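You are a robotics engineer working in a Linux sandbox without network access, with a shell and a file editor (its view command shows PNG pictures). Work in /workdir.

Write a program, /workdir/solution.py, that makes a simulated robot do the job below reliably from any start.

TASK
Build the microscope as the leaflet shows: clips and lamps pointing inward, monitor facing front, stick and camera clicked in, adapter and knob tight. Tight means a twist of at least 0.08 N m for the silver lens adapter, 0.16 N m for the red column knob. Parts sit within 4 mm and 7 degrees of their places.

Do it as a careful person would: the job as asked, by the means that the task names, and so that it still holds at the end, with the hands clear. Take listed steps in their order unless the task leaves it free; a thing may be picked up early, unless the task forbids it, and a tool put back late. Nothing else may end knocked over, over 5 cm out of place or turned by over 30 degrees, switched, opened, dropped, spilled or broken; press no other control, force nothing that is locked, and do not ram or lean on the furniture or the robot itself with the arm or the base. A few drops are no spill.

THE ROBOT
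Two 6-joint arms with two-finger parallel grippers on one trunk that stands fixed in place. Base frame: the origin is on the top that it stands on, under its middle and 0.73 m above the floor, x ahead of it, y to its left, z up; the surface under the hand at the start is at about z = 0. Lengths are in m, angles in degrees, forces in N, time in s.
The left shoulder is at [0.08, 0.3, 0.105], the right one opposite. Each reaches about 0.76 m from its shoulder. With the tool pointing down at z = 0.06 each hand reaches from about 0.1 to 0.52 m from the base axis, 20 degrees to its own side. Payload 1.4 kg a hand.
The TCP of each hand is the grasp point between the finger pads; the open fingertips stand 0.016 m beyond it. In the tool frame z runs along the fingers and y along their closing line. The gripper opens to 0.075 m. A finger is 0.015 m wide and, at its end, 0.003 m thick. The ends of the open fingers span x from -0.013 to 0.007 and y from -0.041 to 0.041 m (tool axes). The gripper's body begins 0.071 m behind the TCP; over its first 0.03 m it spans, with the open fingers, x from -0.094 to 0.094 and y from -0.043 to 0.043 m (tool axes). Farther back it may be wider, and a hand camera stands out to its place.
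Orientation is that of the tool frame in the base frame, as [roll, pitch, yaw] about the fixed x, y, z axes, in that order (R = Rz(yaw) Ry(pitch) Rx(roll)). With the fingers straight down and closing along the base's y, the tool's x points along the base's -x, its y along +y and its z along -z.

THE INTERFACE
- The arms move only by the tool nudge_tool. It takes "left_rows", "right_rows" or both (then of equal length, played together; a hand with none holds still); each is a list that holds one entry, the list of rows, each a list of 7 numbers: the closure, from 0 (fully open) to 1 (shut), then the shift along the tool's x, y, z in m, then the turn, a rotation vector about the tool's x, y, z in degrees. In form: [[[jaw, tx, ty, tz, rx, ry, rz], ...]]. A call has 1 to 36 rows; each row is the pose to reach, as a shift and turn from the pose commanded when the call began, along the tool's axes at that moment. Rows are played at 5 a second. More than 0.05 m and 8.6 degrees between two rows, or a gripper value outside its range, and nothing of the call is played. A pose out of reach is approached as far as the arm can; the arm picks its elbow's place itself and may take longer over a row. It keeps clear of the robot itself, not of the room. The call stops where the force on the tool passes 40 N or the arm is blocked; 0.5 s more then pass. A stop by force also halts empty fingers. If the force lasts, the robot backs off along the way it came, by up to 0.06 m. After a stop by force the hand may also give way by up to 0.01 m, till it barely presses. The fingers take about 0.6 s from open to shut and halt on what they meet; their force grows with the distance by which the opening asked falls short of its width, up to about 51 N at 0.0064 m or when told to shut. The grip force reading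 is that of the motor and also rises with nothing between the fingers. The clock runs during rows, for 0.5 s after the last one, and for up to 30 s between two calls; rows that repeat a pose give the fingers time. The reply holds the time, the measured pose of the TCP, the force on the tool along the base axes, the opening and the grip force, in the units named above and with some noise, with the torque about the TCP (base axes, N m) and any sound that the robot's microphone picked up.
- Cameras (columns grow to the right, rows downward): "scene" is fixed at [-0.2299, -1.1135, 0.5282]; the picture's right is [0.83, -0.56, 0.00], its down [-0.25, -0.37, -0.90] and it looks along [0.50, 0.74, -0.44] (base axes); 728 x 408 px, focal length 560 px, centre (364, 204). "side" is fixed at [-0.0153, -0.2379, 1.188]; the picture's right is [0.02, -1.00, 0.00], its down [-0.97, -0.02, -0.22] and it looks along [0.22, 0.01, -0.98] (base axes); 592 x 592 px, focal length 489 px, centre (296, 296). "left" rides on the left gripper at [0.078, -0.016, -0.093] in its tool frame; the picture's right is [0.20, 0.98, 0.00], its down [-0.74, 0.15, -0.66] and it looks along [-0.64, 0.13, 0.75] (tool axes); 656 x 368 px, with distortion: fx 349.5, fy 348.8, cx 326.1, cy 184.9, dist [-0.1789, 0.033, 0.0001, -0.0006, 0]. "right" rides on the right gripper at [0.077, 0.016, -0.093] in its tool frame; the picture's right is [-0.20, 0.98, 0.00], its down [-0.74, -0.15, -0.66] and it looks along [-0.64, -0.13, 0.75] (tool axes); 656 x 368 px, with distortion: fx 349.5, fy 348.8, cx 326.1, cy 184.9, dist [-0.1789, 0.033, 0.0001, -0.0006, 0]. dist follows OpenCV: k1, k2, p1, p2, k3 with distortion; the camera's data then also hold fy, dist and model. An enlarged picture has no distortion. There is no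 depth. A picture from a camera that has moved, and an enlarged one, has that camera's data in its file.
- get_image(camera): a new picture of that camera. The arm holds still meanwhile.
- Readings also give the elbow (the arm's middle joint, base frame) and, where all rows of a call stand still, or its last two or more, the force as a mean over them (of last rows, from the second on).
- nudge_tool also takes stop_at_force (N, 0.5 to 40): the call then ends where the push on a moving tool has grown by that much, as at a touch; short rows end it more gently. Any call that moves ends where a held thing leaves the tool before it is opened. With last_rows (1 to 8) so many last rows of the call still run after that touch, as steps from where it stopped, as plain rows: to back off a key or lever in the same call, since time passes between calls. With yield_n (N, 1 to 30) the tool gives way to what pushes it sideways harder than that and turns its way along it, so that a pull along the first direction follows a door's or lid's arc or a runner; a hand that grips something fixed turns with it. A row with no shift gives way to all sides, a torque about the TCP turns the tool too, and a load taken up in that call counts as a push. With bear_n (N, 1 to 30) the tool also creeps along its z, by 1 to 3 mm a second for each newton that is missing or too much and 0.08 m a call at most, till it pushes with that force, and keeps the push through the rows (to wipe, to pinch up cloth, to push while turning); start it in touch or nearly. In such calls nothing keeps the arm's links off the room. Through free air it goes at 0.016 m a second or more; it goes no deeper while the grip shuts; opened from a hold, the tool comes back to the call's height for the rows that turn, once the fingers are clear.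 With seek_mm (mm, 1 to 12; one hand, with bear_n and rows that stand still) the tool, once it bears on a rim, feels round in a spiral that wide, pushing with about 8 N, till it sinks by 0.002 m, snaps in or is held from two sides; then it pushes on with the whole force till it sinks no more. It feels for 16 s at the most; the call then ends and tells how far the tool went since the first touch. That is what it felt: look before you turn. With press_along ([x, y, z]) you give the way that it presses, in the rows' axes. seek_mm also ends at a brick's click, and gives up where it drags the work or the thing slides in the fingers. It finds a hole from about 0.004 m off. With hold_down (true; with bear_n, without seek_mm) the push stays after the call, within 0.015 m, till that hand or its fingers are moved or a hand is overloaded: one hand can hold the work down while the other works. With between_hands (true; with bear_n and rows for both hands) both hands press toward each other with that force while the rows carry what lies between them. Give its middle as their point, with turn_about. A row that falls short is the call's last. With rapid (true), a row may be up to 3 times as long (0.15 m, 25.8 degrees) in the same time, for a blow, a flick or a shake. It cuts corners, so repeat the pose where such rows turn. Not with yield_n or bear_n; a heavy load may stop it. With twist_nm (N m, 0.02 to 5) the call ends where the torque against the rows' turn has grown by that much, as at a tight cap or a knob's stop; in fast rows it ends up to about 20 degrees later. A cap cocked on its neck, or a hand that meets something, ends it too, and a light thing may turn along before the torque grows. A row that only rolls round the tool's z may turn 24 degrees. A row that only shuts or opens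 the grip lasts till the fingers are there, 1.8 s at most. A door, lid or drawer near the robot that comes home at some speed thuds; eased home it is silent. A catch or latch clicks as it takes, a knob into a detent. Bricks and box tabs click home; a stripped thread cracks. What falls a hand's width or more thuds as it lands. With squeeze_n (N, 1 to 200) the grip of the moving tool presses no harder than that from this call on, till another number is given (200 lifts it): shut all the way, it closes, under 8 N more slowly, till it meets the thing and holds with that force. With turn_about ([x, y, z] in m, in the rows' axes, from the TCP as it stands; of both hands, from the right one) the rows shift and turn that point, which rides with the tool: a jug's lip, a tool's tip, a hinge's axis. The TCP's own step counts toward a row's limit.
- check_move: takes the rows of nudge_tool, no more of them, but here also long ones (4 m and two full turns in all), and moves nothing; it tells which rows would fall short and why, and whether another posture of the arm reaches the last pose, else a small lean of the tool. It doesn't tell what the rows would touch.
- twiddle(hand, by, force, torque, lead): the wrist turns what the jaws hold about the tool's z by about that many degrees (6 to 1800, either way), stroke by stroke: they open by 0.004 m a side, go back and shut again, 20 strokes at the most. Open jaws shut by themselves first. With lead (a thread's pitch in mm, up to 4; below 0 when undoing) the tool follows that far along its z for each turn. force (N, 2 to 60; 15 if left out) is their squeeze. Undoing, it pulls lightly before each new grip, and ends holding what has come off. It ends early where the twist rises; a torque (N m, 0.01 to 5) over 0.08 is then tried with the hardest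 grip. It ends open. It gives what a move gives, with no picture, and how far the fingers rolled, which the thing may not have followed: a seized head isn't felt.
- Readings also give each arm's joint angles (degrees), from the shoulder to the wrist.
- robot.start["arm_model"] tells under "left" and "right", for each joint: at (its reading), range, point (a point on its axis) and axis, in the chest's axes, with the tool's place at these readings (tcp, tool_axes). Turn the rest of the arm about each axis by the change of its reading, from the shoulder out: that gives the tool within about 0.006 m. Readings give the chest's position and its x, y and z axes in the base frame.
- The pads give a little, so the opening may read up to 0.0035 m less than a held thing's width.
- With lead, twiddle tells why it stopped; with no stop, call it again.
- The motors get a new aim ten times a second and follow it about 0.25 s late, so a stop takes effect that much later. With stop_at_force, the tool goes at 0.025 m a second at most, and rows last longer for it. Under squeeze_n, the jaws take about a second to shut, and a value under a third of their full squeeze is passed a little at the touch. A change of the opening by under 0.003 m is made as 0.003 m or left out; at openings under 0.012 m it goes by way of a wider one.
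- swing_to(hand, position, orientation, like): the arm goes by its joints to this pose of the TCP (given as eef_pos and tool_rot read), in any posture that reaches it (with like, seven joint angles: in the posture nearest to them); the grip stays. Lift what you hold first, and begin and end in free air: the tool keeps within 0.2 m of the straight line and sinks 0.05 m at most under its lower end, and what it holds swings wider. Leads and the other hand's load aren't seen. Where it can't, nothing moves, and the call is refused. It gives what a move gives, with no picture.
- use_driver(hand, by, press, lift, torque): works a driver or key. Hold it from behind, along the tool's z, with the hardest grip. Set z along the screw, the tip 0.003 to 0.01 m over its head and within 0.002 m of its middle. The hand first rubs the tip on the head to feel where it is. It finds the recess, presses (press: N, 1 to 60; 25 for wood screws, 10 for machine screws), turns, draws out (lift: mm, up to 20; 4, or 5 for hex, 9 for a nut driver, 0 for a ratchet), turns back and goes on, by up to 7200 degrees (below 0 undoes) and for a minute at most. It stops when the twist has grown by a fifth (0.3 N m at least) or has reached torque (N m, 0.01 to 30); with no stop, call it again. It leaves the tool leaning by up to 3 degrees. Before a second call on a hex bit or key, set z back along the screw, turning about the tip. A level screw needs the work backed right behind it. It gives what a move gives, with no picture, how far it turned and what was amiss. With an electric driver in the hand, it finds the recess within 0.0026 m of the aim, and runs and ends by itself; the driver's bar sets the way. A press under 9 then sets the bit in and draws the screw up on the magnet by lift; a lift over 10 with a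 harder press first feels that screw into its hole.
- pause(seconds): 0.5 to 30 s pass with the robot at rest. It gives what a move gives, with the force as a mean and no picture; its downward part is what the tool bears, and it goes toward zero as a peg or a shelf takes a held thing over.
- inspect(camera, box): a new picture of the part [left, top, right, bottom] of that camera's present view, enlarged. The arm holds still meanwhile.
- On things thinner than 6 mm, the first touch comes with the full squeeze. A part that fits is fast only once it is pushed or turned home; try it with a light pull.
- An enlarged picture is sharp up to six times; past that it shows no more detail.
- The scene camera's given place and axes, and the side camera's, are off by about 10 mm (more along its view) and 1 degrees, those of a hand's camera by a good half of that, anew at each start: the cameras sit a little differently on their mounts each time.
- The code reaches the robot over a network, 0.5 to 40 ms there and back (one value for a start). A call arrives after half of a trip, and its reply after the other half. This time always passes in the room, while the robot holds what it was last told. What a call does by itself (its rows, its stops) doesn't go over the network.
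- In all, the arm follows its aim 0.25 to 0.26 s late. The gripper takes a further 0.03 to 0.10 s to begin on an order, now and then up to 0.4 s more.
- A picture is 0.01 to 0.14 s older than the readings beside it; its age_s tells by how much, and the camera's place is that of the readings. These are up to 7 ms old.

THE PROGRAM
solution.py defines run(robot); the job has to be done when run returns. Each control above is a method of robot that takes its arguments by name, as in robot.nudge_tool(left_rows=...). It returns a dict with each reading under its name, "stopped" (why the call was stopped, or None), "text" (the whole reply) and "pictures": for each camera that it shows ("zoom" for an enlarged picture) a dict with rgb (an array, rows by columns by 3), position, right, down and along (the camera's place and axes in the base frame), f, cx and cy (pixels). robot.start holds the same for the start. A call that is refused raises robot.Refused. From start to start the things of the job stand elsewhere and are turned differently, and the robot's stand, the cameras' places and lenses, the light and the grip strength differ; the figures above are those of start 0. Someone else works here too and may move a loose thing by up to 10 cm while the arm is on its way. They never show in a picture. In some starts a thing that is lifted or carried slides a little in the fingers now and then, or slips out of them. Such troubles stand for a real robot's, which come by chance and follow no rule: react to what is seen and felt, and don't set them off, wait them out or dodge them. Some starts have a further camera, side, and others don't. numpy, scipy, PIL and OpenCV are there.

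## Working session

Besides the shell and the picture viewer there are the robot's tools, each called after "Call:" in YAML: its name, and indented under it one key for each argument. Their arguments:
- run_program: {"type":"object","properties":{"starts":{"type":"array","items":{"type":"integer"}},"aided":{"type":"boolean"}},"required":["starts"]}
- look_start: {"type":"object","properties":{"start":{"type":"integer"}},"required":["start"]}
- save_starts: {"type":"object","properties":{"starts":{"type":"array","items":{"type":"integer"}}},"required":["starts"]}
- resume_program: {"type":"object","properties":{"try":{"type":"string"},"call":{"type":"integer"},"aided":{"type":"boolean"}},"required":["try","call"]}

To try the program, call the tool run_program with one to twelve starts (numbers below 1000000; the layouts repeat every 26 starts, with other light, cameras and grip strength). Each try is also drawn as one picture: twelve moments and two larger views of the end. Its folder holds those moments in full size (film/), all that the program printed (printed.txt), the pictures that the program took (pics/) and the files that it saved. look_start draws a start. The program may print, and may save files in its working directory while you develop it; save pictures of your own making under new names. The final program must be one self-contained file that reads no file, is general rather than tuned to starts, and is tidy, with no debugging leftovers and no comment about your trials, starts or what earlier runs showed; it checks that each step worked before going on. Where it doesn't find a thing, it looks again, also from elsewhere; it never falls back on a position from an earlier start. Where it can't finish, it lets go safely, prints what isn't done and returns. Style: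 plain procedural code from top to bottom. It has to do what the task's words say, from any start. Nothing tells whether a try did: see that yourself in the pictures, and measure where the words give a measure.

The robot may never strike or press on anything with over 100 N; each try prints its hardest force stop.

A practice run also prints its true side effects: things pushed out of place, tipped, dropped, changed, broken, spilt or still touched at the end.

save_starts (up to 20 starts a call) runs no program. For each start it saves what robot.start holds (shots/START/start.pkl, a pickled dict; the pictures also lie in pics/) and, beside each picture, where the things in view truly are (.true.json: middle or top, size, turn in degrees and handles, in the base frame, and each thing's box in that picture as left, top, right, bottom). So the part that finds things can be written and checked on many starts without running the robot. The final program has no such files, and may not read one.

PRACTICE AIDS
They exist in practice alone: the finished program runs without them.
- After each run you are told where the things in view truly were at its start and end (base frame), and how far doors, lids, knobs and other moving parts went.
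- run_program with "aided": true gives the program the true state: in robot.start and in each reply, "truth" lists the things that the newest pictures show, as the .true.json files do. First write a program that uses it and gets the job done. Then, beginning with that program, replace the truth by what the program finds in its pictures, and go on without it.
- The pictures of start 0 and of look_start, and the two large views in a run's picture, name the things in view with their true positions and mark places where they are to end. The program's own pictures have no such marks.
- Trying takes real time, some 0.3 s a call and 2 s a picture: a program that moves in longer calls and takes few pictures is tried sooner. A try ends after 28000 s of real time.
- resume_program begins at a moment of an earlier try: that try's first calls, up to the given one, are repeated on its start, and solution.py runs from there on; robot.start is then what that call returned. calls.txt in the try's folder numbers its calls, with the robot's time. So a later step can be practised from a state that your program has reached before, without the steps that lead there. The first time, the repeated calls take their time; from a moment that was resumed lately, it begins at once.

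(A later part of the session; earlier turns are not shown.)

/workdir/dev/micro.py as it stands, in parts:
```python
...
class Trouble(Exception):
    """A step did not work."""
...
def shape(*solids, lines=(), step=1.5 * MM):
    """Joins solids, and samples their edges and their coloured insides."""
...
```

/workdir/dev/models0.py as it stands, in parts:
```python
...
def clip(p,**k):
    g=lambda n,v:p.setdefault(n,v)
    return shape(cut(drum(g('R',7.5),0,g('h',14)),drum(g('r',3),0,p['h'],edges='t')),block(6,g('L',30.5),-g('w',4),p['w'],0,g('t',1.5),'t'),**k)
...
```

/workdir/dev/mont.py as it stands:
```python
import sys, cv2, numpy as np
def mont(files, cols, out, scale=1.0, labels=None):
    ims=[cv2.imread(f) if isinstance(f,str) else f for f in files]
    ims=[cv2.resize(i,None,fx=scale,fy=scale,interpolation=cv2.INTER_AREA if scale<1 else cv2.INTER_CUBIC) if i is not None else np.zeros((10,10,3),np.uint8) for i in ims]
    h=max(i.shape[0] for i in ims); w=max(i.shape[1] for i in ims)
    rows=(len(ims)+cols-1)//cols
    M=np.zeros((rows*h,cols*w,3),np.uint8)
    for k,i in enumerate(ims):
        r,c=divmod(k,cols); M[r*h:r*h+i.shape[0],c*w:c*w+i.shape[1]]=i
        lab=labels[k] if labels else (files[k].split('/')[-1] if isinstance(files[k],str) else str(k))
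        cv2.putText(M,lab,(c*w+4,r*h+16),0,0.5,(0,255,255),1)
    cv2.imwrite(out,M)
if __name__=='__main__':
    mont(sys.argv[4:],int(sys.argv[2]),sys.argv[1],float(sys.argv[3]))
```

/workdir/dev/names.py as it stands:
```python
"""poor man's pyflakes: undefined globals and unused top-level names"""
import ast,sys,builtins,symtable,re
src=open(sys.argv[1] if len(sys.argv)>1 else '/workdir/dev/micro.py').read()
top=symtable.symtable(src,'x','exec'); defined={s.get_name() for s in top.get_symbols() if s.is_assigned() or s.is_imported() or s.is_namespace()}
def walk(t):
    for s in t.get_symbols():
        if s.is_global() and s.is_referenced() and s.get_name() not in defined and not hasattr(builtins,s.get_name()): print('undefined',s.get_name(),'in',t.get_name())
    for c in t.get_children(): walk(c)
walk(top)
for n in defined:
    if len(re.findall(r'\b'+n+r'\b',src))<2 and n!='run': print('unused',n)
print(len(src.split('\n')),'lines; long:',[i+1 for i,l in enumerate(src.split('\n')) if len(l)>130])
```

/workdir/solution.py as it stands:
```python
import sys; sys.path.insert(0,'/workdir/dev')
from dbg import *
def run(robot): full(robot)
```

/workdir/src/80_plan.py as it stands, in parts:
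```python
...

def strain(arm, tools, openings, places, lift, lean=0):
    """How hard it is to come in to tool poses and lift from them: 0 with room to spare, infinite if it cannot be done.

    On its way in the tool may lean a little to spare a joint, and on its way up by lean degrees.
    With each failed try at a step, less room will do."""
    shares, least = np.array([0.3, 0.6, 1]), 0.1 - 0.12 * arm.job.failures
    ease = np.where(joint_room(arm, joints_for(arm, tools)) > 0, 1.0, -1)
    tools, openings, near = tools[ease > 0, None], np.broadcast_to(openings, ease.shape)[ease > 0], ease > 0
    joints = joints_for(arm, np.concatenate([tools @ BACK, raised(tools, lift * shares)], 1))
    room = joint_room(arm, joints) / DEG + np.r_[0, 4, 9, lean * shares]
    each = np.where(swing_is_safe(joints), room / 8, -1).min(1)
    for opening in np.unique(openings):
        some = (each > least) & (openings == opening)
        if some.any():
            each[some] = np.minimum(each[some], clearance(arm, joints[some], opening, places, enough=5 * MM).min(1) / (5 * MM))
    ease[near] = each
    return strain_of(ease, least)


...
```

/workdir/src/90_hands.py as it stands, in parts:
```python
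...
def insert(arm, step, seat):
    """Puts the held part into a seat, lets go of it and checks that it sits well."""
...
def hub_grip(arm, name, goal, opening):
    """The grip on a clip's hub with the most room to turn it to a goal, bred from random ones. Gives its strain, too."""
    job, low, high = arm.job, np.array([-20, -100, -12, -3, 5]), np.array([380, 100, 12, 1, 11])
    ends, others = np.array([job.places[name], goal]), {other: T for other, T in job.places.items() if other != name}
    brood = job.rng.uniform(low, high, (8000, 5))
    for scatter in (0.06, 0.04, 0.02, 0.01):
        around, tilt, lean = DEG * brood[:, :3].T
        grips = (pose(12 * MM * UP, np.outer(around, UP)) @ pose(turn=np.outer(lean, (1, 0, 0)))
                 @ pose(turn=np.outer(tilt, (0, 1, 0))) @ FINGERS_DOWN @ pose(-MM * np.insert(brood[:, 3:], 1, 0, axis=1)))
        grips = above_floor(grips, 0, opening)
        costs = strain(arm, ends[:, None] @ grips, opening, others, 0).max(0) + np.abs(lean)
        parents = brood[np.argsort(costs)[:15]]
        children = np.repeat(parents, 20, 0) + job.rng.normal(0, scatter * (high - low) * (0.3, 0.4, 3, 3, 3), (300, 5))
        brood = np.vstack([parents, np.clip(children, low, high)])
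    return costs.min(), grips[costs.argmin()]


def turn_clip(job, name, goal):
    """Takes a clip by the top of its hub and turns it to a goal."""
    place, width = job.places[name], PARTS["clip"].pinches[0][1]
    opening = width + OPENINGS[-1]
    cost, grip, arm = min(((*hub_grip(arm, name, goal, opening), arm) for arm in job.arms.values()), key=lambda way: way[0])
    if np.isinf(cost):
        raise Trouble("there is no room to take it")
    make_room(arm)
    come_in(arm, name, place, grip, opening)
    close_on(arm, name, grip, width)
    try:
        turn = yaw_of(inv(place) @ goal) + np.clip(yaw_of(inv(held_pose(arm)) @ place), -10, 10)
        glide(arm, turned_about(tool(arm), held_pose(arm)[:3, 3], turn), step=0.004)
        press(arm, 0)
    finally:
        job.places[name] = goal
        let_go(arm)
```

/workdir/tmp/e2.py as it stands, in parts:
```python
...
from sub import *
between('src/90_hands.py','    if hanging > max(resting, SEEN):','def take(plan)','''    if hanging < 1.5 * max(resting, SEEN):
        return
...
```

```bash
cd /workdir/dev; cut -c1-200 /tmp/o1; grep -n "lru_cache\|@cache" -A1 ../src/*.py | grep def | cut -c1-140; sed -n 1,58p ../src/70_look.py | cut -c1-150; sed -n 98,200p ../src/60_sight.py | cut -c1-150
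```

```text
042_start161 [ 316.52 -270.19]
1 0 [(np.float64(0.15), array([ -6.,  -0.,  16.,  -1., 119.,   1.])), (np.float64(inf), array([   4.,   -3.,   19.,  -24., -132.,  -21.]))] 12
../src/40_arm.py-101-def finger_shape(opening):
../src/40_arm.py-117-def arm_balls(hand, opening):
../src/60_sight.py-108-def edge_maps(pic, width):
../src/60_sight.py-122-def colour_map(pic, colour):
../src/70_look.py-46-def open_view(pic):
../src/70_look.py-232-def colour_layer(pics, middle, half, colour, level):
../src/80_plan.py-28-def grips_for(kind, hand, fallen=False):
# ---------------------------------------------------------------------------------------------------
# Looking: pictures, calibration and the search for the parts
# ---------------------------------------------------------------------------------------------------

def picture_pose(picture):
    axes = np.array([picture["right"], picture["down"], picture["along"]]).T
    return pose(picture["position"], Rotation.from_matrix(axes).as_rotvec())


def camera_pose(arm, joints):
    return tool_pose(arm, joints) @ arm.mount


def view_from(arm, joints):
    """What is known of a hand camera's picture before it is taken."""
    camera, lens = camera_pose(arm, joints), arm.lens
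    balls = {either: placed_balls(either, joints if either is arm else either.joints, either.opening)
             for either in (arm, other_arm(arm))}
    own, theirs = (np.c_[apply(inv(camera), centres), radii] for centres, radii in balls.values())
    theirs = theirs[(np.abs(theirs[:, :2]) - theirs[:, 2:3] < 2 * theirs[:, 3:]).all(1)]
    return Record(arm=arm, pose=camera, f=lens["f"], centre=np.array([lens["cx"], lens["cy"]]), table=arm.table,
                  size=np.array(lens["rgb"].shape[1::-1]), fingers=finger_shape(round(arm.opening, 1)),
                  other_arm=theirs, robot=np.vstack([own, theirs]))


def photograph(arm, points):
    """An enlarged picture from the hand's camera that takes in the points."""
    pic, (k1, k2) = view_from(arm, arm.joints), arm.lens["dist"][:2]
    C = apply(inv(pic.pose), points)
    xy = np.clip(C[:, :2] / np.maximum(C[:, 2:], 0.02), -1.2, 1.2)
    r2 = (xy ** 2).sum(1, keepdims=True)
    pixels = xy * (1 + k1 * r2 + k2 * r2 ** 2) * pic.f + pic.centre
    low, high = np.clip(pixels.min(0) - 10, 0, pic.size), np.clip(pixels.max(0) + 10, 0, pic.size)
    half = np.maximum((high - low) / 2, pic.size / 10)
    middle = np.clip((low + high) / 2, half, pic.size - half)
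    box = np.r_[middle - half, middle + half].round().astype(int).tolist()
    zoom = arm.job.robot.inspect(camera=arm.hand, box=box)["pictures"]["zoom"]
    pic.soft = cv2.GaussianBlur(np.asarray(zoom["rgb"], np.float32), (0, 0), 0.7)
    pic.f, pic.centre, pic.size = zoom["f"], np.array([zoom["cx"], zoom["cy"]]) - 0.5, np.array(pic.soft.shape[1::-1])
    pic.read = joints_for(arm.stated, picture_pose(zoom) @ inv(arm.stated.mount))
    pic.pose = camera_pose(arm, true_joints(arm, pic.read))
    return pic


@lru_cache(32)
def open_view(pic):
    """Where the picture shows something other than the robot."""
    mask = np.ones(pic.size[::-1], np.uint8)
    for centre, radius in zip(pic.robot[:, :3], pic.robot[:, 3] + 2 * MM):
        if centre[2] > 2.5 * radius and np.abs(centre[:2]).max() < 1.5 * centre[2]:
            cv2.circle(mask, project(pic, centre).astype(int).tolist(), int(radius * pic.f / centre[2]), 0, -1)
    return mask


def news_in(pic):
    """How far each pixel shows something other than the known things in their own colours."""
    solids = [(apply(inv(pic.pose) @ T, s.corners), s.colour)
              for name, T in pic.arm.job.places.items() for s in shape_of(name).solids if s.colour]
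        for scale in reach * np.array([0.5, 0.25, 0.25]):
            error = offsets + ((pixels - project(pic, apply(T, points))) * normals).sum(1)
            weight = strength / (1 + (error / scale) ** 2) ** 2 / reach ** 2
            J = edge_slopes(pic, T, points, normals)
            info = J.T @ (J * weight[:, None])
            T = T @ from_vector(np.linalg.solve(info + prior, J.T @ (weight * error) - prior @ to_vector(inv(guess) @ T)))
    return T, float(np.mean(strength * np.exp(-0.5 * error ** 2))), info


@lru_cache(12)
def edge_maps(pic, width):
    """For each of 12 directions, how strong an edge (0 to 255) lies within that many pixels."""
    if width:
        box = np.ones((width + 1, width + 1))
        return np.array([cv2.blur(cv2.dilate(m, box), box.shape) for m in edge_maps(pic, 0)])
    gx, gy = (cv2.Sobel(pic.soft, -1, dx, 1 - dx, scale=0.25) for dx in (1, 0))
    xx, xy, yy = (cv2.blur(m.mean(2), (3, 3)) for m in (gx * gx, gx * gy, gy * gy))
    power = (xx + yy) / (2 + 0.05 * pic.soft.mean(2)) ** 2
    ways = [(float(np.cos(a)), float(np.sin(a))) for a in np.arange(12) * np.pi / 12]
    shares = np.array([(xx * c * c + 2 * xy * c * s + yy * s * s) / (xx + yy + 1e-6) for c, s in ways])
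    return np.clip(255 * shares ** 6 * power / (power + 4), 0, 255).astype(np.uint8)


@lru_cache(32)
def colour_map(pic, colour):
    """How well each pixel suits a colour, judged against the table's. Anything but table earns half marks."""
    ratio = np.log((pic.soft + 4) / (pic.table + 4)).astype(np.float32)
    light, red, blue = ratio.mean(2), ratio[..., 0] - ratio[..., 1], ratio[..., 2] - ratio[..., 1]
    table = np.hypot(red, blue) < 0.07
    light -= np.median(light[table]) if table.mean() > 0.05 else 0
    thing = np.maximum((red + blue - 0.14 + 0.13 * np.maximum(-0.55 - light, 0)) / 0.035, (np.abs(red - blue) - 0.3) / 0.06)
    grey = [thing, (0.5 - red) / 0.1, (0.45 - np.abs(blue - red)) / 0.1]
    tests = {"any": [thing], "grey": grey, "dark": [thing, (-0.3 - light) / 0.15], "pale": grey + [(light + 0.45) / 0.15],
             "blue": [(blue - red - 0.45) / 0.12], "red": [(red - 0.75) / 0.12, (blue + 0.15) / 0.1],
             "wood": [(red - 0.35) / 0.07, (-0.1 - blue) / 0.07]}[colour]
    return 0.5 + 0.25 * (np.tanh(thing / 2) + np.tanh(np.min(tests, 0) / 2))


def sample(pic, image, points, *layer):
    x, y = np.moveaxis(np.clip(project(pic, points) + 0.5, 0, pic.size - 1).astype(int), -1, 0)
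    return image[(*layer, y, x)]


def colour_match(pic, S, poses):
    """The share of a shape's inside that is seen in its colour, at each pose."""
    total = sum(sample(pic, colour_map(pic, c), apply(poses, S.inside[S.colours == c])).sum(-1) for c in set(S.colours))
    return total / max(1, len(S.inside))


def fit(pic, S, guess, cover, others, rng):
    """Searches the poses that the covariance allows, narrowing down on the best, and refines those."""
    points, normals = visible_edges(pic, S, guess, others)
    if len(points) < 12:
        return guess, 0.0, np.zeros((6, 6))
    some = rng.permutation(len(points))[:160]
    points, normals = points[some], normals[some]
    ways = np.round(np.arctan2(normals[:, 1], normals[:, 0]) * 12 / np.pi).astype(int) % 12
    root, best = np.linalg.cholesky(cover), np.zeros((1, 6))
    for width, scale, count, keep in ((8, 1.2, 2500, 60), (4, 0.3, 1500, 30), (2, 0.1, 1000, 200)):
        tried = best[rng.integers(len(best), size=count)] + scale * rng.normal(size=(count, 6))
        tried[0] = 0
        poses = guess @ from_vector(tried @ root.T)
        merit = sample(pic, edge_maps(pic, width), apply(poses, points), ways).mean(1) / 255
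        merit = merit + 0.25 * colour_match(pic, S, poses) - 0.002 * (tried ** 2).sum(1)
        best = tried[np.argsort(-merit)[:keep]]
    results = []
    while len(best) and len(results) < 3:
        results.append(refine(pic, S, guess @ from_vector(root @ best[0]), guess, cover, others))
        best = best[np.linalg.norm(best - best[0], axis=1) > 1]
    return max(results, key=lambda r: r[1] + 0.25 * colour_match(pic, S, r[0]))
```

```bash
cd /workdir; cut -c1-250 /tmp/o1; grep -n "\.soft\|\.news\|open_view\|colour_layer" src/*.py | cut -c1-190; sed -n '/^@lru_cache.*$/{N;/colour_layer/p}' src/70_look.py; sed -n '/^def colour_layer/,/^def likely/p' src/70_look.py; grep -n "soft" dev/dbg.py dev/sv.py | cut -c1-140
```

```text
042_start161 [ 316.52 -270.19]
1 0 [(np.float64(0.15), array([ -6.,  -0.,  16.,  -1., 119.,   1.])), (np.float64(inf), array([   4.,   -3.,   19.,  -24., -132.,  -21.]))] 12
1 1 [(np.float64(0.16), array([ -9.,  -0.,  16.,  -2., 122.,   1.])), (np.float64(0.84), array([  -0.,   -6.,   21., -116.,  -72.,  -43.]))] 12
src/60_sight.py:72:    colour = np.mean([cv2.remap(pic.soft, g, None, cv2.INTER_LINEAR, borderMode=cv2.BORDER_REPLICATE) for g in grids], 0)
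src/60_sight.py:113:    gx, gy = (cv2.Sobel(pic.soft, -1, dx, 1 - dx, scale=0.25) for dx in (1, 0))
src/60_sight.py:115:    power = (xx + yy) / (2 + 0.05 * pic.soft.mean(2)) ** 2
src/60_sight.py:124:    ratio = np.log((pic.soft + 4) / (pic.table + 4)).astype(np.float32)
src/70_look.py:38:    pic.soft = cv2.GaussianBlur(np.asarray(zoom["rgb"], np.float32), (0, 0), 0.7)
src/70_look.py:39:    pic.f, pic.centre, pic.size = zoom["f"], np.array([zoom["cx"], zoom["cy"]]) - 0.5, np.array(pic.soft.shape[1::-1])
src/70_look.py:46:def open_view(pic):
src/70_look.py:168:        pics[-1].news = news_in(pics[-1])
src/70_look.py:182:        colours = np.log(pic.soft[::4, ::4].reshape(-1, 3) + 4)
src/70_look.py:232:def colour_layer(pics, middle, half, colour, level):
src/70_look.py:239:        seen = cv2.remap(open_view(pic), pixels, None, cv2.INTER_NEAREST)
src/70_look.py:240:        total += seen * cv2.remap(colour_map(pic, colour) * pic.news, pixels, None, cv2.INTER_LINEAR)
src/70_look.py:262:                layer = colour_layer(tuple(pics), tuple(middle), half, colour, int(max(z, 0) / 0.012))
src/70_look.py:348:        share = np.mean(in_frame(pic, points) * sample(pic, open_view(pic), points))
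@lru_cache(64)
def colour_layer(pics, middle, half, colour, level):
def colour_layer(pics, middle, half, colour, level):
    """A map of how well a level plane over the table suits a colour in all pictures."""
    xs, ys = map_axes(middle, half)
    grid = np.stack(np.broadcast_arrays(xs[:, None], ys, 0.012 * level + 0.003), -1)
    total, weight = 0, np.float32(0.2)
    for pic in pics:
        pixels = project(pic, apply(inv(pic.pose), grid)).astype(np.float32)
        seen = cv2.remap(open_view(pic), pixels, None, cv2.INTER_NEAREST)
        total += seen * cv2.remap(colour_map(pic, colour) * pic.news, pixels, None, cv2.INTER_LINEAR)
        weight += seen
    return total / weight


def likely_poses(pics, name, middle, half, yaws, rest=np.eye(4)):
dev/dbg.py:13:    im=np.clip(pic.soft[...,::-1],0,255).astype(np.uint8); g=np.log(0.5)/np.log(max(0.1,min(0.5,im.mean()/255))); im=(255*(im/
dev/dbg.py:45:    p=Record(**{k:v for k,v in vars(pic).items() if k not in('soft','arm','fingers')}); p.hand=pic.arm.hand; p.opening=pic.arm
dev/dbg.py:56:        p.soft=cv2.GaussianBlur(cv2.imread(files[n])[...,::-1].astype(np.float32),(0,0),0.7)
dev/sv.py:12:        p.soft=cv2.GaussianBlur(cv2.imread(f)[...,::-1].astype(np.float32),(0,0),0.7); assert tuple(p.size)==p.soft.shape[1::-1
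```

```bash
cd /workdir; cat > /tmp/ed.py <<'E'
import sys; sys.path.insert(0,'dev'); from sub import *
sub('src/60_sight.py',
('cv2.remap(pic.soft, g,','cv2.remap(softened(pic), g,'),
('cv2.Sobel(pic.soft, -1','cv2.Sobel(softened(pic), -1'),
('0.05 * pic.soft.mean(2)','0.05 * softened(pic).mean(2)'),
('np.log((pic.soft + 4)','np.log((softened(pic) + 4)'))
sub('src/70_look.py',
('''    pic.soft = cv2.GaussianBlur(np.asarray(zoom["rgb"], np.float32), (0, 0), 0.7)
''','''    pic.rgb = np.asarray(zoom["rgb"], np.uint8)
'''),
('np.array(pic.soft.shape[1::-1])','np.array(pic.rgb.shape[1::-1])'),
('np.log(pic.soft[::4, ::4]','np.log(softened(pic)[::4, ::4]'))
sub('dev/dbg.py',('np.clip(pic.soft[...,::-1],0,255)','np.clip(softened(pic)[...,::-1],0,255)'),("not in('soft',","not in('rgb',"),
("p.soft=cv2.GaussianBlur(cv2.imread(files[n])[...,::-1].astype(np.float32),(0,0),0.7)","p.rgb=cv2.imread(files[n])[...,::-1].copy()"))
sub('dev/sv.py',("p.soft=cv2.GaussianBlur(cv2.imread(f)[...,::-1].astype(np.float32),(0,0),0.7); assert tuple(p.size)==p.soft.shape","p.rgb=cv2.imread(f)[...,::-1].copy(); assert tuple(p.size)==p.rgb.shape"))
E
python3 /tmp/ed.py; sed -n 58,70p src/60_sight.py; sed -n 174,186p src/70_look.py; sed -n 55,62p src/70_look.py; cat dev/sv.py | cut -c1-200
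```

```text
    points, ways = outline(S, inv(T)[:3, 3])
    C, D = apply(T, points), ways @ T[:3, :3].T
    along = D[:, :2] - C[:, :2] * D[:, 2:] / np.maximum(C[:, 2:], 1e-3)
    length = np.linalg.norm(along, axis=1)
    keep = np.flatnonzero(in_frame(pic, C) & (length > 0.15))
    keep = keep[~hidden(C[keep], [(S, T, -0.15 * MM), *others]) & ~behind(C[keep], pic.other_arm)]
    return points[keep], np.c_[-along[keep, 1], along[keep, 0]] / length[keep, None]


def nearest_edges(pic, pixels, normals, reach):
    """For each point the distance along its normal to the likeliest edge, and that edge's strength."""
    steps = np.arange(-reach - 2, reach + 3)
    line = pixels[:, None] + steps[:, None] * normals[:, None]
    """Finds how the camera really sits, from its own view of the fingers, and the table's colour in it."""
    for target in ((0.35, 0.1, 0), (0.3, 0.0, 0), (0.4, 0.2, 0)):
        target = np.array(target) * (1, np.sign(SHOULDERS[arm.hand][1]), 1)
        options = viewpoints(arm, target, 0.35, 0.55)
        travel(arm, options[np.abs(options - arm.joints).max(1).argmin()])
        set_jaw(arm, 60)
        pic = photograph(arm, apply(camera_pose(arm, arm.joints), [(-0.8, -0.55, 1), (0.8, 0.5, 1)]))
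        T, score, _ = fit(pic, pic.fingers, inv(arm.stated.mount), spread(6, 0.4), [], arm.job.rng)
        colours = np.log(softened(pic)[::4, ::4].reshape(-1, 3) + 4)
        colours = colours[colours.mean(1) > np.percentile(colours.mean(1), 35)]
        green = colours @ (-0.5, 1, -0.5)
        arm.table = np.exp(np.median(colours[green > np.percentile(green, 60)], 0)) - 4
        if score > 0.55:
def news_in(pic):
    """How far each pixel shows something other than the known things in their own colours."""
    solids = [(apply(inv(pic.pose) @ T, s.corners), s.colour)
              for name, T in pic.arm.job.places.items() for s in shape_of(name).solids if s.colour]
    known = np.zeros(pic.size[::-1], np.float32)
    for corners, colour in sorted(solids, key=lambda s: pic.pose[2, :3] @ s[0].mean(0)):
        if corners[:, 2].min() > 0.02:
            mask = cv2.fillConvexPoly(np.zeros(known.shape, np.uint8), cv2.convexHull(project(pic, corners).astype(np.int32)), 1)
"""offline survey pictures of a logged run"""
import sys,glob; sys.path.insert(0,'/workdir/dev')
from dbg import *
def survey_pics(run):
    st='surveyed' if os.path.exists(f'/workdir/runs/{run}/surveyed.pkl') else os.path.basename(glob.glob(f'/workdir/runs/{run}/trouble*.pkl')[0])[:-4]
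    job,n=unpack(f'/workdir/runs/{run}/{st}.pkl'); P=[p for p in pickle.load(open(f'/workdir/runs/{run}/pics.pkl','rb')) if p.n<=n]
    files=sorted(glob.glob(f'/workdir/runs/{run}/pics/*_zoom.png'),key=lambda f:int(os.path.basename(f).split('_')[0]))
    truth=all_truth(P); true=dict(job.places); pics=[]; last=max(i for i,p in enumerate(P) if 'anything' in p.places or not np.allclose(p.places.get('base',0),true['base']))
    job.places={k:v for k,v in true.items() if k in('table','mast','left foot','right foot','base','surroundings')}; job.places['loose parts']=true['base']
    for p,f in list(zip(P,files))[last+1:last+17]:
        p=Record(**vars(p)); p.arm=job.arms[p.hand]; p.fingers=finger_shape(round(p.opening,1))
        p.rgb=cv2.imread(f)[...,::-1].copy(); assert tuple(p.size)==p.rgb.shape[1::-1]
        p.news=news_in(p); pics.append(p)
    return job,pics,truth
def right(truth,name,T):
    if name in CONTENTS:
        part=list(CONTENTS[name])[0]; W=true_pose(truth,part,T); return W is not None and np.linalg.norm((W-T@CONTENTS[name][part])[:2,3])<0.012
    W=true_pose(truth,name,T); return W is not None and np.linalg.norm((W-T)[:2,3])<0.012
if __name__=='__main__':
  for run in sys.argv[1:]:
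    job,pics,truth=survey_pics(run); base=job.places['base']
    for name in ('holder','stand'):
        fits=candidates(job,pics,name,base[:2,3]+(0.04,-0.06),(0.28,0.5),False); out={True:[],False:[]}
        for T,s,me in sorted(fits,key=lambda f:-f[1]-0.5*f[2]):
            ok=right(truth,name,T)
            if len(out[ok])<2: out[ok].append(f"{s:.2f}/{me:.2f}/"+','.join(f"{confirm(pics,part,T@pl,0)[1]:.2f}" for part,pl in CONTENTS[name].items()))
        print(run[-8:],name,'TRUE',*out[True],' FALSE',*out[False],flush=True)
```

```bash
cd /workdir; cat > /tmp/ed.py <<'E'
import sys; sys.path.insert(0,'dev'); from sub import *
sub('src/80_plan.py',
('def strain(arm, tools, openings, places, lift, lean=0):','def strain(arm, tools, openings, places, lift, lean=0, least=0.1):'),
('np.array([0.3, 0.6, 1]), 0.1 - 0.12 * arm.job.failures','np.array([0.3, 0.6, 1]), least - 0.12 * arm.job.failures'))
sub('src/90_hands.py',('(5000, 5))','(4000, 5))'),
('opening, others, 0).max(0) + np.abs(lean)','opening, others, 0, least=-0.8).max(0) + np.abs(lean)'),
('''    if np.isinf(cost):
        raise Trouble("there is no room to take it")''','''    if cost > 1.4 + 0.3 * job.failures:
        raise Trouble("there is no room to take it")'''))
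E
python3 /tmp/ed.py; sed -n '/^def strain(/,/^def skewed/p' src/80_plan.py; cd dev; sh build.sh; python3 names.py; sed -i 's/for job.failures in (0,1)\[:i\]/for job.failures in (0,0)/' tc.py;  (timeout 40 python3 -u tc.py 042_start161 > /tmp/o1 2>&1 &) ; timeout 45 python3 -u tc.py 042_start167 042_start159 2>&1 | cut -c1-220; cut -c1-220 /tmp/o1
```

```text
def strain(arm, tools, openings, places, lift, lean=0, least=0.1):
    """How hard it is to come in to tool poses and lift from them: 0 with room to spare, infinite if it cannot be done.

    On its way in the tool may lean a little to spare a joint, and on its way up by lean degrees.
    With each failed try at a step, less room will do."""
    shares, least = np.array([0.3, 0.6, 1]), least - 0.12 * arm.job.failures
    ease = np.where(joint_room(arm, joints_for(arm, tools)) > 0, 1.0, -1)
    tools, openings, near = tools[ease > 0, None], np.broadcast_to(openings, ease.shape)[ease > 0], ease > 0
    joints = joints_for(arm, np.concatenate([tools @ BACK, raised(tools, lift * shares)], 1))
    room = joint_room(arm, joints) / DEG + np.r_[0, 4, 9, lean * shares]
    each = np.where(swing_is_safe(joints), room / 8, -1).min(1)
    for opening in np.unique(openings):
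        some = (each > least) & (openings == opening)
        if some.any():
            each[some] = np.minimum(each[some], clearance(arm, joints[some], opening, places, enough=5 * MM).min(1) / (5 * MM))
    ease[near] = each
    return strain_of(ease, least)


def skewed(grips, twist, lean):
2291 lines; long: []
042_start167 [ 315.55 -320.78]
2 0 [(np.float64(inf), array([   2.,   -0.,   21.,  -67., -135.,   -1.])), (np.float64(0.79), array([ -3.,   8.,  19., 115., -87.,  53.]))] 6
2 0 [(np.float64(inf), array([  -1.,   -1.,   20.,  102., -146.,   16.])), (np.float64(0.63), array([ -2.,   4.,  22., 126., -86.,  43.]))] 5
042_start159 [ 264.98 -321.74]
2 0 [(np.float64(inf), array([   4.,   -4.,   15., -118.,   46.,   74.])), (np.float64(0.41), array([ -2.,   5.,  20., 127., -98.,  36.]))] 6
2 0 [(np.float64(inf), array([ -6.,  -2.,  11., -13.,  94.,  18.])), (np.float64(0.34), array([ -2.,   4.,  22., 125., -97.,  40.]))] 6
042_start161 [ 316.52 -270.19]
2 0 [(np.float64(inf), array([  -1.,   -0.,   19.,   11., -178.,   -2.])), (np.float64(2.07), array([  -1.,   -1.,   20., -165.,    4.,  -54.]))] 6
2 0 [(np.float64(inf), array([ -0.,   2.,  19., 135., 110.,   5.])), (np.float64(1.55), array([  -3.,   -0.,   23., -172.,   23.,  -41.]))] 5
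```

```bash
cd /workdir; cp dev/micro.py solution.py; cp dev/micro.py dev/v2.py; python3 -c "import ast;ast.parse(open('solution.py').read())"; (while true; do echo $(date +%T) $(free -m | awk 'NR==2{print $3,$7}'); sleep 60; done > /tmp/mem.txt 2>&1 &)
```

```text
(no output)
```

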